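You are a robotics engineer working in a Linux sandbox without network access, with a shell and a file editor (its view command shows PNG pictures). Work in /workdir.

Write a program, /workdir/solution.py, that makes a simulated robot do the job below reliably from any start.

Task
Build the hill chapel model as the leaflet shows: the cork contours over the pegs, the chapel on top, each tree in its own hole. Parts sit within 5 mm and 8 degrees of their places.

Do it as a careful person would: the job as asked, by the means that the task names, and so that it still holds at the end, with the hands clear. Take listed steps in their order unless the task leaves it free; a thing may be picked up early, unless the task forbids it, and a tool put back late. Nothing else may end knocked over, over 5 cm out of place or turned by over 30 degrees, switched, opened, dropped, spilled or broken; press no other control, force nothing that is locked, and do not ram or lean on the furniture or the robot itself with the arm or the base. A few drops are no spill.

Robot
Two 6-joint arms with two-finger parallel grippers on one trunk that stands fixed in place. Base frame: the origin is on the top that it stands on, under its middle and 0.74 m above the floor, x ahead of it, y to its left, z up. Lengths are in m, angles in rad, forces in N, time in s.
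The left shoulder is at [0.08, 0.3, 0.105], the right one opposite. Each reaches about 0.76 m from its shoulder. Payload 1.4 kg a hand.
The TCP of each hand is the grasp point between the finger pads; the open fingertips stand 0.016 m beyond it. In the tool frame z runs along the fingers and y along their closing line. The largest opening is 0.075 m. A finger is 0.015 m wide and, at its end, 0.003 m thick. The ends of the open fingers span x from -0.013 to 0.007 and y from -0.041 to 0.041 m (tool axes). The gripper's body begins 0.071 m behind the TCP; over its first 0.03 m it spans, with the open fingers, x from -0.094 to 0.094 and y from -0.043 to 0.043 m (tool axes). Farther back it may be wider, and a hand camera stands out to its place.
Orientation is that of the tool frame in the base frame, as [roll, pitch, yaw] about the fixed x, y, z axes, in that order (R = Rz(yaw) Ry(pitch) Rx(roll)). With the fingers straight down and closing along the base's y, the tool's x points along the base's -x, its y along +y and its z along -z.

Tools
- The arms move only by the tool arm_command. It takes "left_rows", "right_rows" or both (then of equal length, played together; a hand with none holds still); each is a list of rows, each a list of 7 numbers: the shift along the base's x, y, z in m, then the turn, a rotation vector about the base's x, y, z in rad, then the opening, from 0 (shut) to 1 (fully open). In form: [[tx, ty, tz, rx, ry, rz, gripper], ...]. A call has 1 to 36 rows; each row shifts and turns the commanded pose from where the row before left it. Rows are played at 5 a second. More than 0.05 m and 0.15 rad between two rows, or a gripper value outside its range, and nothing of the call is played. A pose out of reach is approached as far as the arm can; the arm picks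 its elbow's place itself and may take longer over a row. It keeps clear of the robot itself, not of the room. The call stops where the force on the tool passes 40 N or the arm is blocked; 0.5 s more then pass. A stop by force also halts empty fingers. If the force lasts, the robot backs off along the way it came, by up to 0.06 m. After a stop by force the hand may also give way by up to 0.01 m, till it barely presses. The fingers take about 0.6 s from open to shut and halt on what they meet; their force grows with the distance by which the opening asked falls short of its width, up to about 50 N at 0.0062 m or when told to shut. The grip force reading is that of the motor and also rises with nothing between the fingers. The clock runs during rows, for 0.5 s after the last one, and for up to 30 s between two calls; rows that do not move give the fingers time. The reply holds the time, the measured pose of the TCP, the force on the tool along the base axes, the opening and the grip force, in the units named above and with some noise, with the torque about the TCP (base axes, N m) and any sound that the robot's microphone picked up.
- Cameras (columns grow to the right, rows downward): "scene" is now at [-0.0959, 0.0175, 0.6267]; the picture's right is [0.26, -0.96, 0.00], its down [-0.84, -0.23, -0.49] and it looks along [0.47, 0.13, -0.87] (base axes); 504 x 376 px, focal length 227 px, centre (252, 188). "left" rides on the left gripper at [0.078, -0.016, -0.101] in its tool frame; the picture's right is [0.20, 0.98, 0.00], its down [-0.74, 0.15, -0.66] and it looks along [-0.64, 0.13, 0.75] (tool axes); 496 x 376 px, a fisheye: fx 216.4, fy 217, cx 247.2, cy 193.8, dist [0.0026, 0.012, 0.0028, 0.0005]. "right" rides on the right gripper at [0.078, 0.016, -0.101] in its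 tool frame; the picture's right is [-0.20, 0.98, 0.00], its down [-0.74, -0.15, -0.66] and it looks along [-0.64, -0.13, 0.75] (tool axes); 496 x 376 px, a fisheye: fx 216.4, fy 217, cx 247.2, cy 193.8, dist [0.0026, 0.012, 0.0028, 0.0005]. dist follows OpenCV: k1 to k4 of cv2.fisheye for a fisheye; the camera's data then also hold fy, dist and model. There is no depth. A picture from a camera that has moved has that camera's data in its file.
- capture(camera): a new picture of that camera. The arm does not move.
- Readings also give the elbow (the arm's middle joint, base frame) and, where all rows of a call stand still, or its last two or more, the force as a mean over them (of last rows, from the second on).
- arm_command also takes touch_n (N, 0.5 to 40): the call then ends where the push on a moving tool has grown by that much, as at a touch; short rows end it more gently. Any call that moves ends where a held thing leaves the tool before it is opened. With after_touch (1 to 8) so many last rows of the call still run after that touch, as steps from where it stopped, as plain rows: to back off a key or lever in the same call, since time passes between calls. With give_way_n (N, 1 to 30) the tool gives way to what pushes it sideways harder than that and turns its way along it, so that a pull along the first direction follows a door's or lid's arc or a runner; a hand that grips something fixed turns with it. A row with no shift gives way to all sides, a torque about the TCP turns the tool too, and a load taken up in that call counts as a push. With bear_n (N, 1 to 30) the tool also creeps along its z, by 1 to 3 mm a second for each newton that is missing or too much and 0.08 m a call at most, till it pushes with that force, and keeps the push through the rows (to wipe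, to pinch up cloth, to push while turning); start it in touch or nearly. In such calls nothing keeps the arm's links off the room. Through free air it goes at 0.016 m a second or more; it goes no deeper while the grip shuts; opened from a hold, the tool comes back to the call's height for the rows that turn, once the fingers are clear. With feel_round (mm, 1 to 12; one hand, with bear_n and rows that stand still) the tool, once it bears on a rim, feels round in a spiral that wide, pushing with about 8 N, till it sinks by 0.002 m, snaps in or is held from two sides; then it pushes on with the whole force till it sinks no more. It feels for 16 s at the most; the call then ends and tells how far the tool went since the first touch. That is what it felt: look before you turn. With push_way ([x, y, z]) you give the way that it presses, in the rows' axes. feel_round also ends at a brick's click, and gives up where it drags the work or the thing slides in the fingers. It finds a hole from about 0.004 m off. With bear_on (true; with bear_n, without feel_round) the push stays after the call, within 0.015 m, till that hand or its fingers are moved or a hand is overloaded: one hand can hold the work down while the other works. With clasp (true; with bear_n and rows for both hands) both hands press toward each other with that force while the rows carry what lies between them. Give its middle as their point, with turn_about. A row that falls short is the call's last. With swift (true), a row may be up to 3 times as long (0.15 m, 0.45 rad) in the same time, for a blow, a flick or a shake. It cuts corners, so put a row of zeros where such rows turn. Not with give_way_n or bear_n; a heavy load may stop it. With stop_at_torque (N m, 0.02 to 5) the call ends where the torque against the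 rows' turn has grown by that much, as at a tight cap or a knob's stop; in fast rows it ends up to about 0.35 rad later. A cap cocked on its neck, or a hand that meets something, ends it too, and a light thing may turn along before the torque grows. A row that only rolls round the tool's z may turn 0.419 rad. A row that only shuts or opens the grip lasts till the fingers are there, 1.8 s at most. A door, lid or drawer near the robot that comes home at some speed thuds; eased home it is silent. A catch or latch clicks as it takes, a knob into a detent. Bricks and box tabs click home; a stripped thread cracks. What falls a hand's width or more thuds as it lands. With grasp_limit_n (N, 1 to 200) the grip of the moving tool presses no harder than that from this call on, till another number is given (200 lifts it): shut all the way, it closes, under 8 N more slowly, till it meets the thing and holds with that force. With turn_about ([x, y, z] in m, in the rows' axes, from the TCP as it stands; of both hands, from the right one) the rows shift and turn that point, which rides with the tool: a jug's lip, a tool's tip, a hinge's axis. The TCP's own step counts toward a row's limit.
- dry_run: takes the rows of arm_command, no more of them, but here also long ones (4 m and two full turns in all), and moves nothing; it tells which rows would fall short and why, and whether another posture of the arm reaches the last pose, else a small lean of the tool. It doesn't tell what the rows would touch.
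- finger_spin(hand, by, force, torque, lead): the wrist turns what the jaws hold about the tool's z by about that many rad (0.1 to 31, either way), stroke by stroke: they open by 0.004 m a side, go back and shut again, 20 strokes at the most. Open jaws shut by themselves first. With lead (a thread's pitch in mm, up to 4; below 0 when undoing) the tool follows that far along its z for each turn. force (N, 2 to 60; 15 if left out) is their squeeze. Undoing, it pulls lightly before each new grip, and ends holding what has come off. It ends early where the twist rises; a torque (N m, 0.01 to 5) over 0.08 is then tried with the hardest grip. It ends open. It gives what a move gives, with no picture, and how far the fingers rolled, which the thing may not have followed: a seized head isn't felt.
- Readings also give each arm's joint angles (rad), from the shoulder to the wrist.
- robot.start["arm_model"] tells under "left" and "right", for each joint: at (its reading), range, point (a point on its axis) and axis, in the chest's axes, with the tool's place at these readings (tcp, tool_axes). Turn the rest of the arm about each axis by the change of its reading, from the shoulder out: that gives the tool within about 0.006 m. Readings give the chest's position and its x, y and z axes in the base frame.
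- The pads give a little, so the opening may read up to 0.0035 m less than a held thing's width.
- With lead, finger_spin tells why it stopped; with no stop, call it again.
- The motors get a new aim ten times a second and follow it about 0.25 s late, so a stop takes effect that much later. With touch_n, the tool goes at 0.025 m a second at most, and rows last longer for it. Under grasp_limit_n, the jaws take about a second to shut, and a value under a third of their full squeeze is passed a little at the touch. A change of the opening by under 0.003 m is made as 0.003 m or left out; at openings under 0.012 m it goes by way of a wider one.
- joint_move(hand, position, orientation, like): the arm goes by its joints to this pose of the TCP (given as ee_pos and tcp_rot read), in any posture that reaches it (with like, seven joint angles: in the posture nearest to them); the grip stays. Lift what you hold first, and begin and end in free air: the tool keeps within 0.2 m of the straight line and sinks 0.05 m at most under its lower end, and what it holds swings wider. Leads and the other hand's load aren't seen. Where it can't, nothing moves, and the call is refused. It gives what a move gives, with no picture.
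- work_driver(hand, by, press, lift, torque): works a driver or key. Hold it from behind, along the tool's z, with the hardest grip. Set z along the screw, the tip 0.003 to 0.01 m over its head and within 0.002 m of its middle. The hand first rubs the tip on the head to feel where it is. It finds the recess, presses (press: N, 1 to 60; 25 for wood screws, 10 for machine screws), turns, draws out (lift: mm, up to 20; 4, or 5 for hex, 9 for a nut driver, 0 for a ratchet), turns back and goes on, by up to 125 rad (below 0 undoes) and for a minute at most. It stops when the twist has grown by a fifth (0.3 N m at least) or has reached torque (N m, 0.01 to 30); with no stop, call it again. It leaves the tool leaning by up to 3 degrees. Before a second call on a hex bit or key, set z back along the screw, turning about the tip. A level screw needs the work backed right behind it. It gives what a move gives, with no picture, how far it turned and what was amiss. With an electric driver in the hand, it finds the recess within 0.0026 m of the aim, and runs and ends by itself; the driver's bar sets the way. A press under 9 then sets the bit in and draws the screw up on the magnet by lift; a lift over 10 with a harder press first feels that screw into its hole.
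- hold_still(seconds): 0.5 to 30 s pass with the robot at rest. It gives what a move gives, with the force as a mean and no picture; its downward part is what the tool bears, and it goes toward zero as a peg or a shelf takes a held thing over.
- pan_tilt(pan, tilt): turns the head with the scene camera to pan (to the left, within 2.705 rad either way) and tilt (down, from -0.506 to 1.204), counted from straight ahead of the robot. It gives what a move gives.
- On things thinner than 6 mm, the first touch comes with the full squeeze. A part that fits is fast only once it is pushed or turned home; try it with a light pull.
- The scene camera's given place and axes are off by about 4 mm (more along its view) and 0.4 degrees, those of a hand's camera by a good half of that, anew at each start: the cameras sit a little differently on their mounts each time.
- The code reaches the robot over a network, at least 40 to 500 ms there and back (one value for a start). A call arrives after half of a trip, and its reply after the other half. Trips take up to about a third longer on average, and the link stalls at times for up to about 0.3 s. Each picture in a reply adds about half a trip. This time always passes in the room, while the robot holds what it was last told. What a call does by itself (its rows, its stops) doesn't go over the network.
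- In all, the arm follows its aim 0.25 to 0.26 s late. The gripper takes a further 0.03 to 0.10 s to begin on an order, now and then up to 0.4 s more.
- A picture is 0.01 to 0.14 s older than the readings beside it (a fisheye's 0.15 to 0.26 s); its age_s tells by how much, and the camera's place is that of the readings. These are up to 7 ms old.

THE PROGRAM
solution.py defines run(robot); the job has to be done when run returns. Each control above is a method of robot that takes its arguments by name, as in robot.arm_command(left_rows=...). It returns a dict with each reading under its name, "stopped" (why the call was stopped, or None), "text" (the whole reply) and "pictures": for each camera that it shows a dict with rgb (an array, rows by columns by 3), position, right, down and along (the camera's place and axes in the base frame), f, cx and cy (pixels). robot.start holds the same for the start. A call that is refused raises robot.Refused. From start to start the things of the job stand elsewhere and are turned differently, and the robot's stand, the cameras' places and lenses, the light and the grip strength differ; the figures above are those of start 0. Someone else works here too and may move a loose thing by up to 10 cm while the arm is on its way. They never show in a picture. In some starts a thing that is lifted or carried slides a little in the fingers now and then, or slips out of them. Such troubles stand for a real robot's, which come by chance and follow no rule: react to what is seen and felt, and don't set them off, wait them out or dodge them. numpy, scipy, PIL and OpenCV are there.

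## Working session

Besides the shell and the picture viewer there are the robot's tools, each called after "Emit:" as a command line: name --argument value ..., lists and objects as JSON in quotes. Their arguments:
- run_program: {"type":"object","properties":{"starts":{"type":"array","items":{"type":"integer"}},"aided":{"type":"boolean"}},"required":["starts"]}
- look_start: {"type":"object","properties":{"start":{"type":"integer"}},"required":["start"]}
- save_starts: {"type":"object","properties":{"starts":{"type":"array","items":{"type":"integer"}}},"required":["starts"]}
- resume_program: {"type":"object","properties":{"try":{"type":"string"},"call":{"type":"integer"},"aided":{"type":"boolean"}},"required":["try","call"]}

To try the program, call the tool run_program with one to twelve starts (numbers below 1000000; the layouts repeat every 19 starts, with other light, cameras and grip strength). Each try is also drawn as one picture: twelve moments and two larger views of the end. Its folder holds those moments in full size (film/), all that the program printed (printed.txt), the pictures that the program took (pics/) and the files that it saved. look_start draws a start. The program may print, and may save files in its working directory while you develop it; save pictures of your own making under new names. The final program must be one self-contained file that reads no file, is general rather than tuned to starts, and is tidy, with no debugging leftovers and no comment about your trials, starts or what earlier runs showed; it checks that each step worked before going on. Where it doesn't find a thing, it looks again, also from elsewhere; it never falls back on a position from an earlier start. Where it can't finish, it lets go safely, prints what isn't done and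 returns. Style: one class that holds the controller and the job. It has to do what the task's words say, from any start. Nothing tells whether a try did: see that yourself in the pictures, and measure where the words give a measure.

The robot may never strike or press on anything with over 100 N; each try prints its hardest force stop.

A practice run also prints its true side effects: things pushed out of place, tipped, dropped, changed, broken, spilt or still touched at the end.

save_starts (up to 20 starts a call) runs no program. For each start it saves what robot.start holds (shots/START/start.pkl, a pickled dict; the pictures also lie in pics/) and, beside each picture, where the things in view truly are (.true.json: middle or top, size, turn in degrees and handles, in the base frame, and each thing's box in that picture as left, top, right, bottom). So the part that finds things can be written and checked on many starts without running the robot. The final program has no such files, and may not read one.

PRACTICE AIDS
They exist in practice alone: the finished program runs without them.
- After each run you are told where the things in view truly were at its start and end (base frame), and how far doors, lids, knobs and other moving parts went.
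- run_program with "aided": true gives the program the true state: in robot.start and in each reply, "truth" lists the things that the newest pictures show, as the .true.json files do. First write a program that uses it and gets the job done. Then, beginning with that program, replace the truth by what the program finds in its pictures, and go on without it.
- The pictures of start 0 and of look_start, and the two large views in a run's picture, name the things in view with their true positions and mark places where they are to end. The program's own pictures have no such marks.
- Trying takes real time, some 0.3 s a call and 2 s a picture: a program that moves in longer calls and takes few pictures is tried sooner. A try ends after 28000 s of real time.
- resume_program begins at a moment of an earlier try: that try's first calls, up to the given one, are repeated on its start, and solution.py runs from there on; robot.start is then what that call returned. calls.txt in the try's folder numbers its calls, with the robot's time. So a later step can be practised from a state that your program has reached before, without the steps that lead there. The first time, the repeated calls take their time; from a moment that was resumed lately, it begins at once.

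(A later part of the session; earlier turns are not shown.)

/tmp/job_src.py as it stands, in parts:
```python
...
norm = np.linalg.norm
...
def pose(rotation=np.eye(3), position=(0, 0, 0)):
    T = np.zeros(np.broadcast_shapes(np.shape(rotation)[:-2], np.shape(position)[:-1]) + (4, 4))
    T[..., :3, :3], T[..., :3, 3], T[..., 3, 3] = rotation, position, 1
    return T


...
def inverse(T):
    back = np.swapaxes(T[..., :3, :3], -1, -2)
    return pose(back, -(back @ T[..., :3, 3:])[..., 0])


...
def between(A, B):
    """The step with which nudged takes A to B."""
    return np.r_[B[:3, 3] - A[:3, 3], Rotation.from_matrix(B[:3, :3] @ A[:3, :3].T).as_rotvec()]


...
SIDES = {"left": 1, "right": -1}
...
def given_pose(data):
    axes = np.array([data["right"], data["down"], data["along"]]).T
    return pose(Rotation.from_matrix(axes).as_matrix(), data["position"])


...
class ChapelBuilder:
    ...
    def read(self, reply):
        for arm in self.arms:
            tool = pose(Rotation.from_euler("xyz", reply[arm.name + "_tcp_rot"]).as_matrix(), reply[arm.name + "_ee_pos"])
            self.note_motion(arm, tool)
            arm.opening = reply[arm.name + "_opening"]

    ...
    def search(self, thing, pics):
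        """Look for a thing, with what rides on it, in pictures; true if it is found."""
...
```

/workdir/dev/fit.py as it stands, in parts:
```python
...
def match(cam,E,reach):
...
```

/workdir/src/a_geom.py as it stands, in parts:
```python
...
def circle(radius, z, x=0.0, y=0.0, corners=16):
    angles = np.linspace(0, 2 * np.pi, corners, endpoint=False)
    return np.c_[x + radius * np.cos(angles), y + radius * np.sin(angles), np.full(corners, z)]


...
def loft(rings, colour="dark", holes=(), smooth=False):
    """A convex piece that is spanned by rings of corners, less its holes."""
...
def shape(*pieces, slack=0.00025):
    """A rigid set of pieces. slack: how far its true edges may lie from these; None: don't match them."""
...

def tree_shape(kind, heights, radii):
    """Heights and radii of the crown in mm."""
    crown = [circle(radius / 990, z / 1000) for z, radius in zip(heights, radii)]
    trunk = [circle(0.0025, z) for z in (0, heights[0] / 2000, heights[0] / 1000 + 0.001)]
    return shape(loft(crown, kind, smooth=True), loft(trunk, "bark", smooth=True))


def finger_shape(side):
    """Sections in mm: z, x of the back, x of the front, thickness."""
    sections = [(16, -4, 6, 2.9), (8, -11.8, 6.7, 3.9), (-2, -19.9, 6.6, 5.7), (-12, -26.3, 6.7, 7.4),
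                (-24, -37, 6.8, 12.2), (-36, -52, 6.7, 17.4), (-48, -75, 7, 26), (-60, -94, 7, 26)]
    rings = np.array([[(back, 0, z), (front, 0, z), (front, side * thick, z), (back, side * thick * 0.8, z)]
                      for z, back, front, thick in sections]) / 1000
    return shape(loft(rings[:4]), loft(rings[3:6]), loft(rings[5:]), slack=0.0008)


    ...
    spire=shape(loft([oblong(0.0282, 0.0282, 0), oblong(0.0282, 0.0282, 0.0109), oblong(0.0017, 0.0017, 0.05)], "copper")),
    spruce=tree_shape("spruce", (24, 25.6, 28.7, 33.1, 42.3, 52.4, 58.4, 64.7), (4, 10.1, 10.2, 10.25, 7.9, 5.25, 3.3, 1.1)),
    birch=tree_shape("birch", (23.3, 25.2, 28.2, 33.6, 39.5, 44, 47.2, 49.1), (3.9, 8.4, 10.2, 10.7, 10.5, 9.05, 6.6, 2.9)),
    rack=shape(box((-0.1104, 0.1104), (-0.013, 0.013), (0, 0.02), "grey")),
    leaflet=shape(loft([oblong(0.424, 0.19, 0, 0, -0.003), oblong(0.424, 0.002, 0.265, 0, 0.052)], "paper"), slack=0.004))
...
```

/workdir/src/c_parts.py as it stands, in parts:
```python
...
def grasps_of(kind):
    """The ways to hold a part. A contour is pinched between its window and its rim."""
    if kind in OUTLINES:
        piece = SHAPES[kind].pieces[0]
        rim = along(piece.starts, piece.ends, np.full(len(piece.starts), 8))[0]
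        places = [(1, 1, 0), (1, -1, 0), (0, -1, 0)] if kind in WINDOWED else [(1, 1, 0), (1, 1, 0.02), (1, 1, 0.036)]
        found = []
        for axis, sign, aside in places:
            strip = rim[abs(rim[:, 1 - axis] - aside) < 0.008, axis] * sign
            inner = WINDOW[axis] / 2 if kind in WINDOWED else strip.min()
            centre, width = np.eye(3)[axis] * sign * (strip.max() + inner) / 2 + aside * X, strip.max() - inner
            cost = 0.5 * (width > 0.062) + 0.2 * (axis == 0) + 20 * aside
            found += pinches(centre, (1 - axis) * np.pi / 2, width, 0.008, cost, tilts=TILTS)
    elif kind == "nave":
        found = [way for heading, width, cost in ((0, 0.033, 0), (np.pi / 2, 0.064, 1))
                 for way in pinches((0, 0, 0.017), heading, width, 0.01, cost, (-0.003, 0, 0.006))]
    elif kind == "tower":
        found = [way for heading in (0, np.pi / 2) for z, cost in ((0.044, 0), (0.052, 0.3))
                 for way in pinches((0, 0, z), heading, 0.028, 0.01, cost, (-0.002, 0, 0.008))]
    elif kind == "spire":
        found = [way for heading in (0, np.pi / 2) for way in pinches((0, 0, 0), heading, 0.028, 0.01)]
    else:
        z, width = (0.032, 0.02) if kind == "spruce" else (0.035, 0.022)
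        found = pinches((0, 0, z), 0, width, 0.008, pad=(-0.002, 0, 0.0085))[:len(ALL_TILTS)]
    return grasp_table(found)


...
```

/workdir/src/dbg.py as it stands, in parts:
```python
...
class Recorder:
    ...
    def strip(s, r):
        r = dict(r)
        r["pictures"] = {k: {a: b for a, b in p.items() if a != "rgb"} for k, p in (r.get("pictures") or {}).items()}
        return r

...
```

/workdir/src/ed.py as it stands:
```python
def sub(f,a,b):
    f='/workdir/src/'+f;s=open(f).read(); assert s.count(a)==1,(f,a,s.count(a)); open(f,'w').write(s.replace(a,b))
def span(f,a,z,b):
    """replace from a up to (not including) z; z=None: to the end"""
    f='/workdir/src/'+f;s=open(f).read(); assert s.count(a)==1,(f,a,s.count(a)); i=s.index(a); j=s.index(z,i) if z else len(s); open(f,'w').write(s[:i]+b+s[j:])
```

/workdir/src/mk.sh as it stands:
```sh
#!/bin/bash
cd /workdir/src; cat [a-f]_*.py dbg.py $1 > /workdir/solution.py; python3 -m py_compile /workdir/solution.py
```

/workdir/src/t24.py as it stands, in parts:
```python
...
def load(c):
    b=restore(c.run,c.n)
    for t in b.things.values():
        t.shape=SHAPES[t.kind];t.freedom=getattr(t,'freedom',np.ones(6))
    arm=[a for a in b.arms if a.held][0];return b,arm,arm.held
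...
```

```bash
cd /workdir/src; export OMP_NUM_THREADS=1; mkdir -p ../bak/src07; cp *.py mk.sh ../bak/src07/; cat > /tmp/e.py <<'E'
from ed import *
span('a_geom.py','def tree_shape','def finger_shape','''def tree_shape(kind, *tiers):
    """Each tier of the crown is given by the heights and radii of its rings, in mm."""
    trunk = [circle(radius, z, corners=8) for z, radius in ((0, 0.0013), (0.0015, 0.0025), (0.025, 0.0027))]
    return shape(*[loft([circle(radius / 990, z / 1000) for z, radius in tier], kind, smooth=True) for tier in tiers],
                 loft(trunk, "bark", smooth=True))


''')
s=open('a_geom.py').read()
i=s.index('    spruce=tree_shape');j=s.index('    rack=shape')
s=s[:i]+'''    spruce=tree_shape("spruce", [(24.1, 9.9), (33.1, 9.9), (41.1, 6.9)], [(41.1, 8), (51.2, 4.2)], [(51.2, 5.3), (64, 0.8)]),
    birch=tree_shape("birch", [(24.2, 5.9), (29.2, 11), (40.2, 11), (47.2, 8), (50, 3.5)]),
'''+s[j:]
open('a_geom.py','w').write(s)
sub('c_parts.py','(0.032, 0.02) if kind','(0.0305, 0.02) if kind')
E
cat ed.py; PYTHONPATH=. python3 /tmp/e.py; grep -n "def tree_shape" -A12 a_geom.py; cat t47.py; cat dbg.py
```

```text
def sub(f,a,b):
    f='/workdir/src/'+f;s=open(f).read(); assert s.count(a)==1,(f,a,s.count(a)); open(f,'w').write(s.replace(a,b))
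def span(f,a,z,b):
    """replace from a up to (not including) z; z=None: to the end"""
    f='/workdir/src/'+f;s=open(f).read(); assert s.count(a)==1,(f,a,s.count(a)); i=s.index(a); j=s.index(z,i) if z else len(s); open(f,'w').write(s[:i]+b+s[j:])
231:def tree_shape(kind, *tiers):
232-    """Each tier of the crown is given by the heights and radii of its rings, in mm."""
233-    trunk = [circle(radius, z, corners=8) for z, radius in ((0, 0.0013), (0.0015, 0.0025), (0.025, 0.0027))]
234-    return shape(*[loft([circle(radius / 990, z / 1000) for z, radius in tier], kind, smooth=True) for tier in tiers],
235-                 loft(trunk, "bark", smooth=True))
236-
237-
238-def finger_shape(side):
239-    """Sections in mm: z, x of the back, x of the front, thickness."""
240-    sections = [(16, -4, 6, 2.9), (8, -11.8, 6.7, 3.9), (-2, -19.9, 6.6, 5.7), (-12, -26.3, 6.7, 7.4),
241-                (-24, -37, 6.8, 12.2), (-36, -52, 6.7, 17.4), (-48, -75, 7, 26), (-60, -94, 7, 26)]
242-    rings = np.array([[(back, 0, z), (front, 0, z), (front, side * thick, z), (back, side * thick * 0.8, z)]
243-                      for z, back, front, thick in sections]) / 1000
import sys,re,glob,numpy as np
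rows=[]
for f in sorted(sum((glob.glob(f'/workdir/runs/{p}*/log.txt') for p in sys.argv[2:]),[])):
    cur=None
    for l in open(f):
        w=l.split()
        if len(w)<4: continue
        if w[2]=='plan' and 'TOW' not in l:
            m=re.search(r'z \[(.*?)\]',l);z=[float(x) for x in m[1].split()];cur=None
            if re.match(sys.argv[1],w[3]) and 'spot None' in l: cur=dict(run=f.split('/')[-2],n=w[0],kind=w[3],tilt=np.degrees(np.arctan2(np.hypot(*z[:2]),-z[2])),ev=[],on=False);rows.append(cur)
        elif cur is None: continue
        elif w[2]=='put': cur['seat']=' '.join(w[6:8])
        elif w[2]=='lower': cur['on']=w[3]!='->';cur['k']=[]
        elif cur['on']:
            if w[2]=='glide' and cur['k'][-3:]==['look','settle','settle']: cur['ev'].append('| %.0f'%(float(w[5])-3))
            if w[2]=='shove': cur['ev'].append('s%s:%.0f'%(w[3],float(w[6])))
            cur['k'].append(w[2])
rows=[r for r in rows if r['ev']]
print(len(rows),'attempts',np.bincount([sum(e[0]=='|' for e in r['ev']) for r in rows]))
for lo,hi in((0,12),(12,22),(22,32),(32,90)):
    s=[r for r in rows if lo<=r['tilt']<hi];print(lo,hi,len(s),np.bincount([sum(e[0]=='|' for e in r['ev']) for r in s] or [0]))
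for r in rows:
    if len(r['ev'])>1: print(r['run'],r['n'],r['kind'],'%.0f'%r['tilt'],r.get('seat'),' '.join(r['ev']))


import pickle, time, traceback, os
np.set_printoptions(precision=1, suppress=True, linewidth=200)
LOG = open("log.txt", "w", buffering=1)


def short(n): return n.replace('model ', '').replace(' cork contour', '').replace('chapel ', '').replace('hill ', '')
def md(s): return ' '.join('%.1f' % v for v in np.r_[s[:3] * 1e3, np.degrees(s[3:])])


class Recorder:
    def __init__(s, robot):
        s.robot, s.start, s.Refused, s.log, s.n = robot, robot.start, robot.Refused, [("start", {}, s.strip(robot.start))], 0
        s.last = robot.start; s.wall = {}; s.t0 = time.time(); s.c0 = time.process_time(); s.depth = 0; s.time = robot.start.get('time', 0)

    def say(s, *a): print('%3d %5.0f' % (s.n, s.time) + '  ' * s.depth, *a, file=LOG)

    def strip(s, r):
        r = dict(r)
        r["pictures"] = {k: {a: b for a, b in p.items() if a != "rgb"} for k, p in (r.get("pictures") or {}).items()}
        return r

    def __getattr__(s, name):
        def call(**kw):
            t0 = time.time(); r = getattr(s.robot, name)(**kw); s.wall[name] = s.wall.get(name, 0) + time.time() - t0
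            s.n += 1; s.time = r.get('time', s.time)
            s.log.append((name, kw, s.strip(r)))
            s.last = r
            if r.get("stopped"): s.say("STOPPED", r["stopped"])
            for l in r.get('text', '').split('\n'):
                if 'heard' in l or 'out of reach' in l: s.say('SOUND', l)
            return r
        return call

    def save(s):
        print('wall', round(time.time() - s.t0), 'sim', round(s.time), 'cpu', round(time.process_time() - s.c0), 'calls', s.n)
        pickle.dump(s.log, open("log.pkl", "wb"))


def traced(name):
    def method(s, *a, **k):
        R = s.robot
        R.say(name, *[x.name for x in a if hasattr(x, 'name')]); R.depth += 1
        try: r = getattr(ChapelBuilder, name)(s, *a, **k)
        finally: R.depth -= 1
        if r is None or r is False: R.say(name, '->', r)
        return r
    return method


class Traced(ChapelBuilder):
    for _n in 'approach reach_in pinch drag put carry press set_aside let_go survey review'.split(): locals()[_n] = traced(_n)
    focus = None

    def mount(s, thing, seat):
        s.focus = thing, seat; s.dump()
        r = traced('mount')(s, thing, seat)
        return r

    def dump(s):
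        pickle.dump({k: v for k, v in vars(s).items() if k not in ('robot', 'latest')}, open('state%03d.pkl' % s.robot.n, 'wb'))

    def lower(s, *a):
        s.dump()
        return traced('lower')(s, *a)

    def plan(s, thing, seat, waiting=()):
        t0 = time.process_time(); r = super().plan(thing, seat, waiting)
        if not r: s.robot.say('NO PLAN', thing.name, '%.0fs' % (time.process_time() - t0)); s.dump()
        return r

    def perform(s, r):
        T = r.grasp.T[0]
        if r.tow: s.robot.say('plan', r.thing.name, r.arm.name, 'TOW', md(between(s.where(r.thing), s.where(r.thing) @ r.tow.end)))
        else: s.robot.say('plan', r.thing.name, r.arm.name, 'at', T[:3, 3] * 1e3, 'z', T[:3, 2], 'hard %.1f' % r.hardship, 'spot', None if r.spot is None else r.spot[:2, 3] * 1e3)
        focus, s.focus = s.focus, (r.thing, s.focus[1])
        super().perform(r)
        s.focus = focus

    def find(s, thing):
        s.dump()
        return traced('find')(s, thing)

    def search(s, thing, pics):
        t0 = time.process_time(); r = super().search(thing, pics)
        s.robot.say('search', thing.name, r and md(between(np.eye(4), s.where(thing))), r and getattr(thing.parent, 'name', ''), r and thing.freedom * 1, '%.0fs' % (time.process_time() - t0))
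        return r

    def settle(s, arm, T, point, weights, *a, **k):
        e = lambda: md(between(T @ shift(*point), s.where(arm) @ shift(*point)))
        before, n = e(), s.robot.n
        r = super().settle(arm, T, point, weights, *a, **k)
        s.robot.say('settle', before, '=>', e(), 'n', s.robot.n - n, 'F', np.array(s.robot.last.get(arm.name + '_contact_force', 0)).round())
        return r

    def glide(s, arm, poses, *a, **k):
        r = super().glide(arm, poses, *a, **k)
        s.robot.say('glide', md(between(poses[-1], s.where(arm))), 'F', np.array(s.robot.last[arm.name + '_contact_force']).round(), 'open %.1f' % (arm.opening * 1e3))
        return r

    def shove(s, arm, T, point, force):
        super().shove(arm, T, point, force)
        s.robot.say('shove', force, md(between(T, s.where(arm))), 'F', np.array(s.robot.log[-2][2].get(arm.name + '_contact_force', 0)).round())

    def travel(s, arm, goal, *a, **k):
        r = super().travel(arm, goal, *a, **k)
        s.robot.say('travel', arm.name, r, goal * 57.3, 'err', (arm.q - goal) * 1e3)
        return r

    def absorb(s, data, camera, wanted=None):
        sure = s.sure_things(); thing = s.focus and s.focus[0]
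        rel = lambda: inverse(s.where(camera.parent)) @ s.where(thing)
        before = rel() if thing and thing.T is not None else None; B = s.relative(s.board, camera.parent) if s.board.sure else None
        pic = super().absorb(data, camera, wanted)
        out = ['look %.2f' % (sum(pic.found.values()) / max(1, sum(pic.expected.values())))]
        out += ['%s %d/%d' % (n, pic.found[n], pic.expected[n]) for n in pic.found if (thing and n == thing.name) or (pic.expected[n] > 15 and pic.share[n] < .6)]
        out += ['LOST ' + t.name for t in sure if not t.sure]
        if before is not None:
            out += ['| upd', md(between(before, rel()))]
            if thing.parent is not None and thing.parent is not s.rack and s.board.sure:
                off = misfit(thing.kind, s.where(thing), s.goal_of(s.focus[1]))
                if norm(off[:2]) < .01: out += ['| off', md(off)]
        s.robot.say(*out)
        im = cv2.resize((255 * (pic.rgb / 255.) ** .75).astype(np.uint8)[:, :, ::-1], None, fx=2, fy=2, interpolation=cv2.INTER_CUBIC)
        for u, x, n in zip((pic.edges.pixel + .5) * 2 - .5, pic.errors, pic.edges.noise):
            cv2.circle(im, tuple(np.round(u * 16).astype(int).tolist()), 16, (255, 0, 0) if np.isnan(x) else (0, 255, 0) if abs(x) < 2 * n else (0, 0, 255), -1, cv2.LINE_AA, 4)
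        cv2.imwrite('fit%03d.jpg' % s.robot.n, im)
        return pic
```

```bash
cd /workdir/src; export OMP_NUM_THREADS=1; cat > t53.py <<'E'
import sys,re,glob,numpy as np
np.set_printoptions(precision=2,suppress=True,linewidth=170)
U={}
for d in sorted(sum((glob.glob(f'/workdir/runs/{p}*') for p in sys.argv[1:]),[])):
    name=None
    for l in open(d+'/log.txt'):
        m=re.search(r' pinch (left|right) (\w+)',l)
        if m: name=m[2]
        if name and ' look ' in l:
            if 'upd' in l: U.setdefault(name,[]).append([float(x) for x in l.split('upd')[1].split()[:6]])
            name=None
for k,u in U.items(): u=np.array(u);print(k,len(u),'median',np.median(u,0),'mad',1.48*np.median(abs(u-np.median(u,0)),0))
E
python3 t53.py 018 022; for k in "nave" "tower" "spire" "large|medium|small"; do python3 t47.py "$k" 018 022 | head -1; done
```

```text
small 31 median [-0.3  0.3 -0.2  0.   0.   0.1] mad [0.59 0.15 0.44 0.3  0.15 0.3 ]
spire 26 median [-0.6   0.4  -0.5   0.   -0.95  0.1 ] mad [0.59 0.15 0.59 0.3  0.52 0.37]
largest 27 median [-0.1  0.3 -0.2  0.   0.1  0.1] mad [0.59 0.15 0.44 0.15 0.15 0.15]
large 31 median [-0.1  0.2 -0.4  0.   0.1  0.1] mad [0.44 0.15 0.3  0.15 0.15 0.15]
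medium 24 median [-0.35  0.3  -0.15  0.    0.1   0.1 ] mad [0.52 0.   0.37 0.15 0.15 0.15]
smallest 38 median [-0.1  -0.2  -0.3  -0.05  0.05  0.05] mad [0.59 0.15 0.37 0.22 0.22 0.22]
nave 24 median [-0.35  0.1  -0.5   0.3   0.    0.05] mad [0.67 0.22 0.44 0.3  0.15 0.22]
tower 25 median [ 0.1 -0.2 -0.5  0.   0.1  0. ] mad [0.89 0.3  1.18 0.59 0.3  0.3 ]
spruce 69 median [-2.6  0.6 -0.2 -0.5 -4.4  0.2] mad [0.59 0.3  0.74 0.3  0.44 0.3 ]
birch 101 median [-0.7  0.2 -0.1  0.  -1.5 -0.1] mad [0.59 0.44 0.59 0.59 0.74 0.3 ]
24 attempts [ 0 24]
23 attempts [ 0 23]
23 attempts [ 0 23]
116 attempts [  0 112   4]
```

```bash
cd /workdir/src; export OMP_NUM_THREADS=1; cat > t54.py <<'E'
import sys,re,glob,numpy as np
S=[];B=[]
for d in sorted(sum((glob.glob(f'/workdir/runs/{p}*') for p in sys.argv[1:]),[])):
    for l in open(d+'/log.txt'):
        m=re.search(r' look (\S+)',l)
        if m:
            S.append(float(m[1]));b=re.search(r'baseboard (\d+)/(\d+)',l)
            if float(m[1])<.55 or (b and int(b[1])<.4*int(b[2])): B.append(d[-12:]+' '+l.strip()[:170])
print(len(S),np.percentile(S,[.1,1,5,25,50,75]).round(2));print(len(B));print('\n'.join(B[:60]))
E
python3 t54.py 018 022
```

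```text
3137 [0.53 0.65 0.71 0.81 0.87 0.91]
14
/018_start58 226   521     look 0.81 baseboard 37/116 tower 126/157 | upd -0.4 0.0 -0.1 0.0 0.0 -0.0
/018_start59 179   303     look 0.86 baseboard 35/98 tower 133/136 | upd 0.5 -0.8 0.7 0.1 -0.1 -0.0
/018_start63 166   279     look 0.86 baseboard 16/44 nave 142/155 | upd -0.2 1.1 -0.1 -0.0 0.1 0.0
/018_start66 64   125       look 0.77 baseboard 67/178 large 294/361 | upd 0.2 0.2 -0.4 -0.0 0.1 0.4 | off -2.9 4.0 110.3 0.2 0.3 0.4
/018_start66 66   127       look 0.75 baseboard 64/183 large 265/355 | upd 0.0 -0.0 -0.0 0.0 0.0 0.0 | off -0.5 1.7 57.7 0.1 0.1 0.7
/018_start66 68   129       look 0.76 baseboard 65/181 large 262/353 | upd 0.0 0.0 0.0 -0.0 0.0 0.0 | off 0.3 0.5 55.6 -0.2 0.5 -0.4
/018_start66 73   134       look 0.74 baseboard 83/211 large 226/342 | upd -0.0 0.0 0.1 -0.0 -0.1 -0.0 | off 0.2 0.0 38.5 -0.3 -0.2 -0.2
/018_start66 200   341     look 0.86 baseboard 37/93 tower 119/144 | upd -0.5 0.9 0.2 -0.1 0.1 0.0
/018_start68 13    41     look 0.52 small 18/59 LOST largest | upd -2.1 -1.0 -0.6 0.2 -0.3 -0.0
/018_start68 202   358     look 0.29 baseboard 9/79 largest 7/66 rack 1/16 birch 2 3/48 spire 0/49 LOST tower | upd 0.6 1.7 0.3 -0.2 0.1 0.1
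/018_start68 382   637     look 0.04 baseboard 2/65 largest 0/93 small 0/16 smallest 0/35 spruce 3 5/54 birch 2 2/56 LOST rack | upd -6.1 -0.2 -0.8 0.0 -0.7 0.0
/022_start90 519   847       look 0.49 baseboard 26/51 largest 11/59 large 20/46 medium 42/71 smallest 30/122 spruce 2 36/42 nave 94/318 | upd 0.0 -0.0 0.0 0.0 0.2 -0.1 | off 5.0 -3.0
/022_start96 245   519     look 0.82 baseboard 38/112 spruce 1 26/52 tower 181/208 | upd -0.4 0.1 0.1 0.0 0.0 0.1
/022_start99 20    58       look 0.80 baseboard 0/64 largest 359/369 | upd -0.6 0.4 -0.2 -0.1 0.1 0.3
```

```bash
cd /workdir/src; awk '$1>=196 && $1<=210' ../runs/018_start68/log.txt | cut -c1-200; echo ...; awk '$1>=376 && $1<=392' ../runs/018_start68/log.txt | cut -c1-200; echo; awk '$1>=12 && $1<=40' ../runs/022_start99/log.txt | cut -c1-200
```

```text
196   341       look 0.88 nave 114/130 | upd 0.2 0.0 -0.0 -0.1 0.2 -0.0 | off -0.1 0.4 0.4 -0.3 -0.6 -0.3
198   345     glide 4.3 -0.8 1.6 0.4 -0.3 -0.3 F [-0. -2. -2.] open 42.9
199   345     look 0.88 nave 116/135 | upd 3.6 -0.6 3.0 0.0 0.0 0.1 | off 0.1 -0.0 0.4 0.1 0.1 -0.3
199   345 mount tower tower at (-0.022, 0.000)
199   345   plan tower left at [-6.2  0.  49.4] z [ 0.6  0.  -0.8] hard 2.2 spot None
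199   345   approach left tower
200   354     travel right True [  0.5 -17.2  64.2  85.9   0.    0. ] err [  5.1  11.  -18.8  -2.5  -7.8   0.2]
201   358     travel left True [-10.1  56.2  28.3  77.   24.8 -49.6] err [  3.3 -22.   18.1 -20.6  -5.3   6. ]
202   358     look 0.29 baseboard 9/79 largest 7/66 rack 1/16 birch 2 3/48 spire 0/49 LOST tower | upd 0.6 1.7 0.3 -0.2 0.1 0.1
202   358   approach -> None
202   358   find tower
203   358     look 0.89 | upd 0.0 0.0 -0.0 0.0 0.0 0.0
204   358     look 0.93 | upd -5.0 -2.2 -4.5 0.6 -0.6 -0.3
204   358     search tower 601.6 257.8 0.0 0.0 0.0 41.8  [1 1 0 0 0 1] 3s
204   358   plan tower left at [-6.7  0.  48.8] z [ 0.6  0.  -0.8] hard 2.8 spot None
204   358   approach left tower
205   367     travel left True [ -9.   37.7  63.2  48.   17.7 -27.9] err [ 1.4 -1.  26.9  1.6  4.7 -4. ]
206   367     look 0.95 tower 114/118 | upd 3.1 3.5 -1.2 0.1 0.1 0.2
206   367   reach_in left tower
207   369     glide -0.4 0.3 -1.7 0.3 0.5 -0.0 F [ 0. -1.  2.] open 48.0
208   369     look 0.89 tower 115/130 | upd 1.8 1.0 0.5 -0.1 0.2 0.1
208   369     settle 0.7 -0.1 -0.2 0.3 0.3 0.1 => 0.7 -0.1 -0.2 0.3 0.3 0.1 n 0 F 0
209   371     glide -0.4 0.4 2.5 -0.1 -0.1 0.0 F [4. 0. 1.] open 48.0
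210   372     settle -0.4 0.4 2.5 -0.1 -0.1 0.0 => -0.1 0.2 -0.9 -0.2 -0.4 0.2 n 1 F [ 3. -1.  1.]
210   372   pinch left tower
...
376   624       glide 1.5 0.9 3.5 -0.2 -0.2 0.3 F [1. 1. 3.] open 18.5
377   624       look 0.67 large 48/89 medium 49/98 small 55/106 smallest 12/117 spruce 1 31/35 | upd 0.2 -0.1 -0.1 0.1 0.2 -0.0 | off 1.4 0.7 1.1 -0.2 -0.0 0.0
379   628     glide 0.8 -0.6 -0.5 0.0 0.1 -0.1 F [-0. -1. -3.] open 28.6
380   628     look 0.82 small 31/59 smallest 12/66 spruce 1 42/42 | upd 0.4 0.2 4.5 2.1 -0.8 -0.5 | off -0.0 0.3 0.8 -2.2 -0.6 0.0
380   628 mount spruce 2 spruce at (0.088, -0.050)
380   628   plan spruce 2 left at [-5.4  0.  38.9] z [ 0.4  0.  -0.9] hard 0.5 spot None
380   628   approach left spruce 2
381   637     travel left True [-17.7  26.4  76.   57.3  -1.2  -5.8] err [ 0.9  1.2 30.5 -5.  -0.2  4.3]
382   637     look 0.04 baseboard 2/65 largest 0/93 small 0/16 smallest 0/35 spruce 3 5/54 birch 2 2/56 LOST rack | upd -6.1 -0.2 -0.8 0.0 -0.7 0.0
382   637   approach -> None
382   637   find rack
383   637     look 0.80 | upd -0.0 -0.0 0.0 0.0 -0.0 -0.0
384   637     look 0.90 | upd 5.3 0.9 2.7 -0.1 0.7 -0.1
384   637     search rack 486.1 154.0 0.0 0.0 0.0 44.8  [1 1 0 0 0 1] 2s
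384   637   plan spruce 2 left at [-5.4  0.  38.9] z [ 0.4  0.  -0.9] hard 0.5 spot None
384   637   approach left spruce 2
385   644     travel left True [-17.7  26.2  76.1  57.2  -1.   -6. ] err [ 2.7  0.2  7.6 -3.6 -2.7  3. ]
386   644     look 0.90 spruce 2 47/47 | upd 0.1 0.9 3.0 0.1 1.7 -0.1
386   644   reach_in left spruce 2
387   646     glide -0.1 -0.1 2.0 -0.2 -0.2 0.0 F [0. 0. 1.] open 35.4
388   646     look 0.88 spruce 2 56/59 | upd 0.2 0.0 -0.6 -0.1 -0.9 0.0
388   646     settle 0.7 -0.3 1.6 -0.0 0.7 0.0 => 0.7 -0.3 1.6 -0.0 0.7 0.0 n 0 F 0
389   648     glide 0.6 -0.1 1.0 -0.0 0.1 -0.0 F [2. 0. 2.] open 35.4
389   648     settle 0.6 -0.1 1.0 -0.0 0.1 -0.0 => 0.6 -0.1 1.0 -0.0 0.1 -0.0 n 0 F [2. 0. 2.]
389   648   pinch left spruce 2
391   652   glide 0.8 0.1 0.6 -0.1 -0.1 -0.1 F [ 0.  0. -2.] open 18.5
391   652   put left spruce at (0.088, -0.050)
391   652     carry left
392   656       travel left True [ -2.6  12.   87.3  63.9 -14.6  25.3] err [ -0.8   4.3 -10.3   3.    7.3   0.7]

 12    44     glide -0.9 -1.9 -3.2 -0.5 0.3 -0.3 F [-0.  0.  1.] open 52.0
 13    44     look 0.99 largest 372/377 | upd 1.1 -0.5 0.5 -0.0 0.1 0.2
 13    44     settle -0.6 -1.2 -2.4 -0.6 0.2 -0.1 => -0.6 -1.2 -2.4 -0.6 0.2 -0.1 n 0 F 0
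 14    47     glide -1.2 -1.3 0.7 -0.4 0.6 -0.2 F [1. 1. 3.] open 52.0
 16    50     settle -1.3 -1.3 0.7 -0.4 0.6 -0.2 => -1.2 -1.1 1.0 -0.3 0.5 -0.4 n 2 F [3. 2. 2.]
 16    50   pinch left largest
 18    53   glide -1.0 -0.6 -3.9 -0.1 0.4 0.1 F [-1.  0. -3.] open 34.5
 18    53   put left largest at (0.000, 0.000)
 18    53     carry left
 19    58       travel left True [-15.3  -5.9  99.5  77.3  23.  -71.9] err [  4.6  16.9  -9.6   3.1 -10.    8.5]
 20    58       look 0.80 baseboard 0/64 largest 359/369 | upd -0.6 0.4 -0.2 -0.1 0.1 0.3
 20    58     lower left
 21    61       glide -0.6 0.9 -1.3 0.2 0.2 -0.4 F [ 2. -1.  1.] open 34.5
 22    61       look 0.89 largest 350/353 rack 18/35 LOST baseboard | upd 0.1 0.0 -0.1 0.1 0.0 0.1
 23    63       settle -0.5 -0.6 2.1 0.1 0.1 -0.4 => 0.3 -0.0 -0.1 0.3 0.4 0.0 n 1 F [-1.  1. -1.]
 24    63       look 0.90 largest 348/354 | upd 0.1 0.0 -0.0 0.0 0.0 0.1
 24    63       settle -0.1 -0.2 -0.3 0.3 0.4 -0.0 => -0.1 -0.2 -0.3 0.3 0.4 -0.0 n 0 F 0
 25    64       settle -0.1 -0.2 6.2 0.3 0.4 -0.0 => -0.4 -0.0 0.5 0.3 0.4 0.0 n 1 F [ 2. -0.  2.]
 26    66       glide -0.3 -0.6 1.0 -0.0 0.2 -0.0 F [ 2. -1.  2.] open 34.3
 27    66       look 0.89 largest 344/360 | upd 0.1 0.0 -0.0 0.0 0.1 0.1
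 28    67       glide -0.1 -0.2 0.1 -0.2 -0.1 -0.2 F [1. 0. 1.] open 34.3
 30    71     glide 2.5 1.1 -0.3 -0.0 -0.4 0.5 F [-3.  2. -2.] open 44.2
```

```bash
cd /workdir/src; export OMP_NUM_THREADS=1; cat > t55.py <<'E'
from tools import *
D=[]
for d in sorted(sum((glob.glob(f'/workdir/runs/{p}*') for p in sys.argv[1:]),[])):
    L=pickle.load(open(d+'/log.pkl','rb'));st=L[0][2];sh={}
    for l in open(d+'/log.txt'):
        w=l.split()
        if len(w)>3 and w[2]=='look': sh[int(w[0])]=float(w[3])
    tool=lambda r,a:pose(Rotation.from_euler("xyz",r[a+"_tcp_rot"]).as_matrix(),r[a+"_ee_pos"])
    C={a:inverse(tool(st,a))@given_pose(st['pictures'][a]) for a in SIDES};last={a:tool(st,a) for a in SIDES}
    for n,(name,kw,r) in enumerate(L):
        if name=='capture':
            a=kw['camera']
            if a in SIDES:
                T=given_pose(r['pictures'][a])@inverse(C[a]);s=between(last[a],T);last[a]=T;D.append((norm(s[:3])*1e3,norm(s[3:])*1e3,sh.get(n,-1),d[-11:],n))
        elif n:
            for a in SIDES: last[a]=tool(r,a)
A=np.array([x[:2] for x in D]);print(len(A),np.percentile(A,[50,75,90,95,99,99.9],axis=0).T.round(2))
for x in sorted(D,reverse=True)[:25]: print('%.1f %.1f %.2f %s %d'%x)
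E
python3 t55.py 018 022
```

```text
3084 [[ 0.52  0.71  0.95  1.12  1.44  3.61]
 [ 1.63  2.17  2.72  3.02  3.96 10.58]]
5.2 12.5 0.04 018_start68 382
5.0 14.1 0.93 018_start68 204
4.4 12.3 0.90 018_start68 384
3.8 11.0 0.97 018_start68 11
2.0 3.5 0.98 018_start66 18
1.8 2.7 0.87 018_start60 143
1.8 3.0 0.78 018_start75 194
1.8 2.1 0.93 018_start62 289
1.8 4.6 0.90 018_start60 107
1.8 2.8 0.93 018_start70 138
1.7 4.9 0.82 018_start59 138
1.7 1.8 0.82 018_start63 200
1.7 2.4 0.78 022_start97 221
1.6 2.0 0.85 022_start89 169
1.5 1.8 0.85 022_start97 204
1.5 1.8 0.86 022_start97 150
1.5 1.5 0.72 018_start63 214
1.5 2.7 0.88 022_start97 207
1.5 3.4 0.92 018_start58 306
1.5 2.0 0.93 022_start90 66
1.5 2.3 0.89 022_start97 233
1.5 3.4 0.91 022_start97 143
1.5 2.3 0.95 018_start58 276
1.5 0.7 0.73 018_start63 205
1.5 2.1 0.79 022_start89 178
```

```bash
cd /workdir/src; python3 t47.py "spruce|birch" 018 022 | cut -c1-210 | head -70
```

```text
170 attempts [  0 129  28   4   6   1   1   0   0   1]
0 12 2 [0 2]
12 22 115 [ 0 91 15  3  4  0  1  0  0  1]
22 32 43 [ 0 31  9  1  2]
32 90 10 [0 5 4 0 0 1]
018_start58 290 spruce 37 (0.139, -0.025) | 8 s4:8 s8:-2
018_start58 359 spruce 29 (0.088, -0.050) | 8 s4:8 s8:9 | 2
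018_start59 224 spruce 17 (0.139, -0.025) | 5 s4:-0
018_start59 313 birch 18 (0.049, -0.086) | 11 s4:12 s8:12 | 10 s4:11 s8:0
018_start59 399 spruce 18 (0.088, -0.050) | 9 s4:10 s8:10 | 9 s4:10 s8:0
018_start59 482 birch 17 (-0.018, -0.061) | 3 s4:3 s8:3
018_start60 253 spruce 24 (0.139, -0.025) | 8 s4:9 s8:9 | 9 s4:10 s8:10 | 8 s4:10 s8:9 | 2
018_start60 480 spruce 18 (0.112, 0.013) | 9 s4:9 s8:9 | 10 s4:10 s8:2
018_start60 518 spruce 18 (0.088, -0.050) | 9 s4:9 s8:-0
018_start62 259 spruce 24 (0.139, -0.025) | 9 s4:9 s8:-1
018_start62 306 birch 29 (0.049, -0.086) | 11 s4:1
018_start62 328 birch 24 (0.049, -0.086) | 12 s4:12 s8:12 | 1
018_start62 407 spruce 18 (0.112, 0.013) | 10 s4:10 s8:10 | 2
018_start62 441 spruce 24 (0.088, -0.050) | 9 s4:9 s8:9 | 10 s4:0
018_start62 481 birch 17 (-0.018, -0.061) | 3 s4:3 s8:3
018_start63 238 spruce 24 (0.139, -0.025) | 9 s4:9 s8:9 | 0
018_start63 300 spruce 18 (0.112, 0.013) | 9 s4:10 s8:10 | 2
018_start65 224 spruce 24 (0.139, -0.025) | 4 s4:-0
018_start65 287 spruce 18 (0.088, -0.050) | 9 s4:9 s8:9 | 10 s4:0
018_start65 368 birch 17 (-0.018, -0.061) | 11 s4:12 s8:12 | 9 s4:10 s8:9 | 8 s4:9 s8:9 | 10 s4:10 s8:10 | 7 s4:7 s8:7 | 1
018_start66 240 spruce 17 (0.139, -0.025) | 10 s4:10 s8:10 | 1
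018_start66 292 spruce 18 (0.112, 0.013) | 9 s4:10 s8:2
018_start68 247 spruce 24 (0.139, -0.025) | 8 s4:8 s8:8 | 10 s4:10 s8:9 | 8 s4:8 s8:-3
018_start68 384 spruce 24 (0.088, -0.050) | 8 s4:8 s8:8 | -0
018_start69 217 spruce 24 (0.139, -0.025) | 9 s4:9 s8:-1
018_start69 284 spruce 18 (0.088, -0.050) | 9 s4:9 s8:-0
018_start69 308 birch 17 (-0.018, -0.061) | 11 s4:11 s8:11 | -0
018_start70 243 spruce 17 (0.112, 0.013) | 9 s4:10 s8:10 | 2
018_start71 273 spruce 37 (0.139, -0.025) | 7 s4:7 s8:8 | 1
018_start71 357 spruce 24 (0.088, -0.050) | 8 s4:8 s8:8 | 2
018_start71 397 birch 37 (-0.018, -0.061) | 10 s4:11 s8:11 | 1
018_start75 249 spruce 24 (0.139, -0.025) | 8 s4:8 s8:-1
018_start75 313 spruce 18 (0.088, -0.050) | 9 s4:9 s8:9 | 4 s4:0
022_start88 229 spruce 24 (0.139, -0.025) | 9 s4:9 s8:9 | 0
022_start88 286 spruce 18 (0.112, 0.013) | 9 s4:9 s8:9 | 9 s4:10 s8:10 | 9 s4:9 s8:9 | 2
022_start88 353 spruce 18 (0.088, -0.050) | 3 s4:-1
022_start89 218 spruce 17 (0.139, -0.025) | 9 s4:10 s8:-1
022_start89 268 birch 18 (0.049, -0.086) | 10 s4:10 s8:10 | 10 s4:10 s8:10 | 1
022_start90 264 spruce 37 (0.139, -0.025) | 7 s4:7 s8:7 | 0
022_start90 449 spruce 29 (0.112, 0.013) | 8 s4:8 s8:8 | 9 s4:9 s8:9 | 8 s4:8 s8:7 | 9 s4:1
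022_start90 522 spruce 24 (0.088, -0.050) | 8 s4:8 s8:8 | -0
022_start90 556 birch 37 (-0.018, -0.061) | 10 s4:11 s8:11 | -0
022_start91 338 birch 17 (-0.018, -0.061) | 10 s4:11 s8:11 | -0
022_start92 230 spruce 17 (0.139, -0.025) | 9 s4:10 s8:9 | 9 s4:10 s8:10 | 9 s4:9 s8:9 | 10 s4:1
022_start92 325 spruce 18 (0.112, 0.013) | 9 s4:9 s8:9 | 10 s4:10 s8:10 | 9 s4:10 s8:10 | 10 s4:10 s8:10 | 8 s4:9 s8:8 | 9 s4:9 s8:10 | 10 s4:10 s8:10 | 9 s4:9 s8:9 | 2
022_start92 471 spruce 17 (0.088, -0.050) | 9 s4:9 s8:9 | 10 s4:10 s8:10 | 10 s4:10 s8:10 | 1
022_start93 208 spruce 17 (0.139, -0.025) | 9 s4:9 s8:10 | 9 s4:0
022_start93 356 birch 18 (0.049, -0.086) | 10 s4:10 s8:11 | 10 s4:10 s8:10 | 1
022_start94 381 birch 18 (0.049, -0.086) | 11 s4:11 s8:11 | 10 s4:10 s8:10 | 1
022_start94 432 spruce 18 (0.112, 0.013) | 9 s4:10 s8:9 | 10 s4:10 s8:10 | 9 s4:9 s8:9 | 10 s4:10 s8:2
022_start94 518 spruce 18 (0.088, -0.050) | 9 s4:9 s8:9 | 5 s4:1
022_start94 553 birch 17 (-0.018, -0.061) | 10 s4:11 s8:2
022_start95 229 spruce 24 (0.139, -0.025) | 8 s4:-1
022_start95 302 spruce 18 (0.088, -0.050) | 8 s4:-1
022_start96 305 spruce 37 (0.139, -0.025) | 7 s4:8 s8:6 | 9 s4:10 s8:2 | 4 s4:4 s8:1 | 4 s4:4 s8:-3 | 2
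022_start97 260 spruce 17 (0.139, -0.025) | 10 s4:10 s8:10 | 1
022_start97 336 spruce 18 (0.088, -0.050) | 9 s4:10 s8:10 | -0
022_start98 254 spruce 24 (0.139, -0.025) | 9 s4:9 s8:9 | -0
022_start98 333 spruce 24 (0.088, -0.050) | 8 s4:-1
```

```bash
cd /workdir/src; awk '$1>=305 && $1<=400' ../runs/022_start96/log.txt | grep -v "settle\|travel" | cut -c1-210 | head -90
```

```text
305   624     look 0.89 spruce 1 23/26 | upd -0.2 -1.8 1.8 0.3 0.1 -0.1 | off -0.1 0.1 -0.6 0.1 0.1 -0.0
305   624 mount spruce 2 spruce at (0.139, -0.025)
305   624   plan spruce 2 right at [-6.5  0.  37.8] z [ 0.6  0.  -0.8] hard 0.7 spot None
305   624   approach right spruce 2
307   636     look 0.89 spruce 2 43/46 | upd -0.8 -0.4 0.1 -0.1 -0.1 0.0
307   636   reach_in right spruce 2
308   638     glide -1.7 3.7 -4.0 0.1 0.5 0.3 F [0. 0. 2.] open 35.7
309   638     look 0.87 baseboard 67/113 spruce 2 55/61 | upd -0.4 0.1 0.0 -0.0 -0.0 -0.0
311   642     glide 0.5 -1.4 -2.4 -0.0 0.6 -0.4 F [ 0. -0.  1.] open 35.7
313   645   pinch right spruce 2
315   649   glide 0.1 -1.2 -0.5 0.4 -0.3 -0.3 F [ 0. -0. -2.] open 18.7
315   649   put right spruce at (0.139, -0.025)
315   649     carry right
317   654       look 0.96 spruce 2 58/62 | upd -3.7 -0.6 1.5 0.3 -4.6 -0.4
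317   654     lower right
318   656       glide -1.9 0.8 -2.9 -0.2 0.1 0.1 F [-3. -0. -1.] open 18.7
319   656       look 0.90 spruce 2 53/60 | upd -0.3 -0.0 0.2 0.0 -0.4 -0.0 | off -1.5 1.2 14.3 -0.2 -0.5 0.0
322   660       look 0.88 smallest 18/46 spruce 2 48/54 | upd 0.0 -0.0 -0.0 0.0 0.1 -0.0 | off -1.2 -0.3 9.6 -0.3 -0.3 -0.0
327   667       glide 0.2 -0.4 10.4 0.7 -0.8 -0.0 F [6. 3. 3.] open 18.7
329   671       shove 4 0.3 0.2 7.6 0.7 -0.9 -0.0 F [-1.  0.  8.]
331   675       shove 8 6.9 2.6 5.7 1.0 -1.8 -0.0 F [ 0. -0. 11.]
332   675       look 0.85 smallest 21/45 spruce 2 35/52 | upd 0.8 -0.5 -0.6 0.6 1.4 -1.0 | off 7.9 1.7 6.5 -0.6 -1.0 0.0
333   676       glide 2.1 1.0 -4.8 0.0 0.2 0.1 F [-6. -3. -2.] open 18.4
334   678       glide 1.7 1.8 -1.4 0.1 0.1 0.1 F [8. 4. 1.] open 18.4
335   678       look 0.89 spruce 2 45/62 | upd 2.3 0.1 -1.2 -0.1 2.9 0.1 | off 2.3 2.4 12.7 -0.8 2.8 0.0
338   682       look 0.86 smallest 29/52 spruce 2 37/54 | upd 0.1 0.0 -0.2 -0.0 -0.0 -0.0 | off 2.6 -0.1 7.8 -0.8 1.5 0.0
344   691       glide 0.2 -0.1 11.6 0.7 -0.8 0.1 F [6. 2. 4.] open 18.4
346   695       shove 4 2.7 0.9 9.7 0.9 -1.1 0.1 F [-2. -2.  6.]
348   699       shove 8 6.3 1.0 2.3 0.7 -1.4 -0.1 F [-2. -1. 10.]
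349   699       look 0.81 smallest 24/73 spruce 2 31/46 | upd 0.9 -0.4 0.1 0.4 0.6 -0.7
350   701       glide 0.2 -0.6 -6.0 -0.1 0.5 0.1 F [-10.  -4.  -4.] open 18.4
351   702       glide 1.7 -0.8 5.4 0.1 -0.7 0.3 F [6. 2. 1.] open 18.4
352   702       look 0.82 spruce 1 16/63 spruce 2 48/62 | upd 0.3 0.2 -0.4 -0.2 -0.0 0.3 | off 2.0 -1.0 23.0 0.4 -0.7 -0.0
355   706       look 0.80 smallest 19/45 spruce 1 26/78 spruce 2 46/62 | upd 0.1 0.0 -0.1 -0.0 0.2 0.1 | off 1.0 0.5 17.3 0.1 0.3 0.0
361   716       glide 0.5 -0.7 6.6 0.8 -0.2 -0.3 F [4. 2. 4.] open 18.4
363   719       shove 4 1.8 -1.1 3.7 0.6 -0.6 -0.3 F [-8. -4.  6.]
365   723       shove 8 6.8 0.6 0.6 1.0 -1.5 -0.3 F [-0. -0.  8.]
366   723       look 0.76 smallest 25/78 spruce 1 25/62 spruce 2 24/47 | upd 0.4 -0.5 -0.6 0.3 0.2 -0.3 | off 7.5 0.9 1.4 0.5 -1.7 -0.0
367   725       glide 1.4 0.6 0.7 0.1 -0.1 0.0 F [-1.  1. -1.] open 18.4
368   726       glide 1.8 0.1 0.2 0.0 -0.2 -0.3 F [-7. -3. -2.] open 18.4
369   726       look 0.78 smallest 12/34 spruce 1 34/82 spruce 2 34/60 | upd -0.5 -0.3 -0.1 0.1 -0.9 -0.2 | off 8.2 1.1 14.5 0.0 -1.1 -0.0
371   728       look 0.79 smallest 14/41 spruce 1 25/67 spruce 2 36/60 | upd 0.1 0.0 -0.2 -0.0 0.0 0.0 | off 5.5 0.6 10.3 0.1 -0.2 -0.0
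374   733       glide 1.7 0.6 6.6 0.6 -1.0 -0.2 F [6. 2. 3.] open 18.4
376   736       shove 4 2.7 0.7 4.1 0.5 -1.1 -0.1 F [-6. -3.  5.]
378   740       shove 8 7.6 2.3 -2.7 0.7 -1.4 -0.1 F [1. 0. 6.]
379   740       look 0.68 smallest 21/88 spruce 1 38/84 spruce 2 19/44 | upd -0.6 -0.3 -0.9 0.0 1.7 0.5
380   742       glide 1.0 -1.2 0.0 0.1 -0.0 0.0 F [-6. -2. -2.] open 18.4
381   744       glide 1.2 -5.1 3.0 0.1 0.0 -0.5 F [6. 2. 1.] open 18.4
382   744       look 0.76 smallest 12/43 spruce 1 26/69 spruce 2 29/64 | upd 0.3 -0.6 -0.4 0.3 0.5 -0.6 | off -0.9 -7.0 21.8 -0.7 0.3 -0.0
385   748       look 0.75 smallest 25/63 spruce 1 33/74 spruce 2 29/64 | upd 0.1 -0.1 -0.0 0.0 0.2 -0.1 | off -2.0 -0.7 17.0 0.1 -0.2 0.0
391   758       glide 2.5 -1.7 5.2 0.5 -0.5 -0.0 F [1. 1. 5.] open 18.4
392   758       look 0.76 smallest 28/84 spruce 1 18/48 spruce 2 23/50 | upd 0.3 -0.2 -0.2 0.1 0.0 -0.3 | off 0.7 -1.9 4.5 0.3 -0.7 -0.0
394   763     glide 1.3 1.1 2.9 0.2 -0.1 0.1 F [ 3.  1. -1.] open 28.6
395   763     look 0.89 spruce 1 24/50 LOST spruce 2 | upd -0.5 0.2 -0.6 -0.0 -0.1 0.1 | off 0.0 0.0 0.0 0.0 0.0 0.0
395   763   find spruce 2
396   763     look 0.82 nave 5/28 | upd -0.0 -0.0 0.0 0.0 0.0 0.0 | off 0.0 0.0 0.0 0.0 0.0 0.0
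397   763     look 0.90 spruce 1 25/51 | upd 0.3 -0.1 0.1 -0.0 0.0 -0.0 | off 0.0 0.0 0.0 0.0 0.0 0.0
397   763     search spruce 2 684.3 -54.8 15.9 100.8 -19.3 -37.5  [1 1 0 0 0 1] 4s
397   763   NO PLAN spruce 2 0s
397   763   NO PLAN spruce 2 0s
399   772   look 0.89 smallest 11/20 spruce 1 20/44 spruce 2 38/41 | upd 1.0 0.7 0.4 -0.6 0.1 -0.6
399   772   NO PLAN spruce 2 0s
399   772   NO PLAN spruce 2 0s
```

```bash
cd /workdir/src; cat > t56.py <<'E'
import sys,re,glob,numpy as np
np.set_printoptions(precision=1,suppress=True,linewidth=170)
R=[]
for f in sorted(sum((glob.glob(f'/workdir/runs/{p}*/log.txt') for p in sys.argv[2:]),[])):
    kind=None
    for l in open(f):
        w=l.split()
        if len(w)<4: continue
        if w[2]=='put' and w[3]!='->': kind=w[4]
        if w[2]=='travel': q=np.array([float(x) for x in re.search(r'\[(.*?)\]',l)[1].split()])
        if w[2] in('glide','shove') and kind and re.match(sys.argv[1],kind):
            k=3+(w[2]=='shove');e=np.array([float(x) for x in w[k:k+3]]);a=np.radians(q[0])
            e=np.r_[e[0]*np.cos(a)+e[1]*np.sin(a),-e[0]*np.sin(a)+e[1]*np.cos(a),e[2]]
            if w[2]=='shove': R.append([float(w[3]),q[2],*e,*(e-last)])
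            last=e
R=np.array(R)
for f in(4,8):
  for lo,hi in((6,99),(-9,2.6)):
    for a,b in((0,55),(55,75),(75,180)):
        s=R[(R[:,0]==f)&(R[:,4]>lo)&(R[:,4]<=hi)&(R[:,1]>a)&(R[:,1]<=b)]
        if len(s): print(f,'stuck' if lo>0 else 'sunk','elbow',a,b,len(s),'rad,tan,z',s[:,2:5].mean(0),'sd',s[:,2:5].std(0))
E
python3 t56.py "spruce|birch" 018 022; echo; python3 t56.py "large|medium|small|nave|tower|spire" 018 022
```

```text
4 stuck elbow 0 55 6 rad,tan,z [0.3 0.2 8.3] sd [1.4 0.3 0.8]
4 stuck elbow 55 75 13 rad,tan,z [0.1 0.2 8.9] sd [1.3 0.3 1. ]
4 stuck elbow 75 180 64 rad,tan,z [0.4 0.  9.7] sd [0.8 0.4 0.9]
4 sunk elbow 0 55 1 rad,tan,z [-0.  -0.7  0.9] sd [0. 0. 0.]
4 sunk elbow 55 75 2 rad,tan,z [ 0.9  0.4 -0. ] sd [0.7 0.2 0.9]
4 sunk elbow 75 180 11 rad,tan,z [ 1.4  0.3 -0.1] sd [0.6 0.6 0.7]
8 stuck elbow 0 55 3 rad,tan,z [-0.3  0.3  7.9] sd [0.5 0.  0.6]
8 stuck elbow 55 75 12 rad,tan,z [0.3 0.4 8.8] sd [1.4 0.5 0.9]
8 stuck elbow 75 180 52 rad,tan,z [0.7 0.2 9.7] sd [0.8 0.4 0.9]
8 sunk elbow 0 55 4 rad,tan,z [ 5.6 -1.2 -0.3] sd [2.3 0.9 1.9]
8 sunk elbow 55 75 1 rad,tan,z [ 1.6  0.  -0.4] sd [0. 0. 0.]
8 sunk elbow 75 180 13 rad,tan,z [1.  0.1 0.2] sd [1.2 0.5 1.6]

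4 stuck elbow 0 55 3 rad,tan,z [ 5.4  1.2 13.1] sd [1.5 1.1 1.1]
4 stuck elbow 55 75 1 rad,tan,z [0.3 0.5 8.8] sd [0. 0. 0.]
4 stuck elbow 75 180 1 rad,tan,z [ 2.2 -0.5 12.6] sd [0. 0. 0.]
4 sunk elbow 0 55 7 rad,tan,z [-0.6  0.2 -1. ] sd [0.3 1.  3.1]
4 sunk elbow 55 75 5 rad,tan,z [-0.5  0.5  0.5] sd [0.6 0.2 0.7]
8 stuck elbow 0 55 3 rad,tan,z [ 5.5  1.1 12.4] sd [1.8 1.1 0.7]
8 stuck elbow 75 180 1 rad,tan,z [ 2.1 -0.5 12.6] sd [0. 0. 0.]
```

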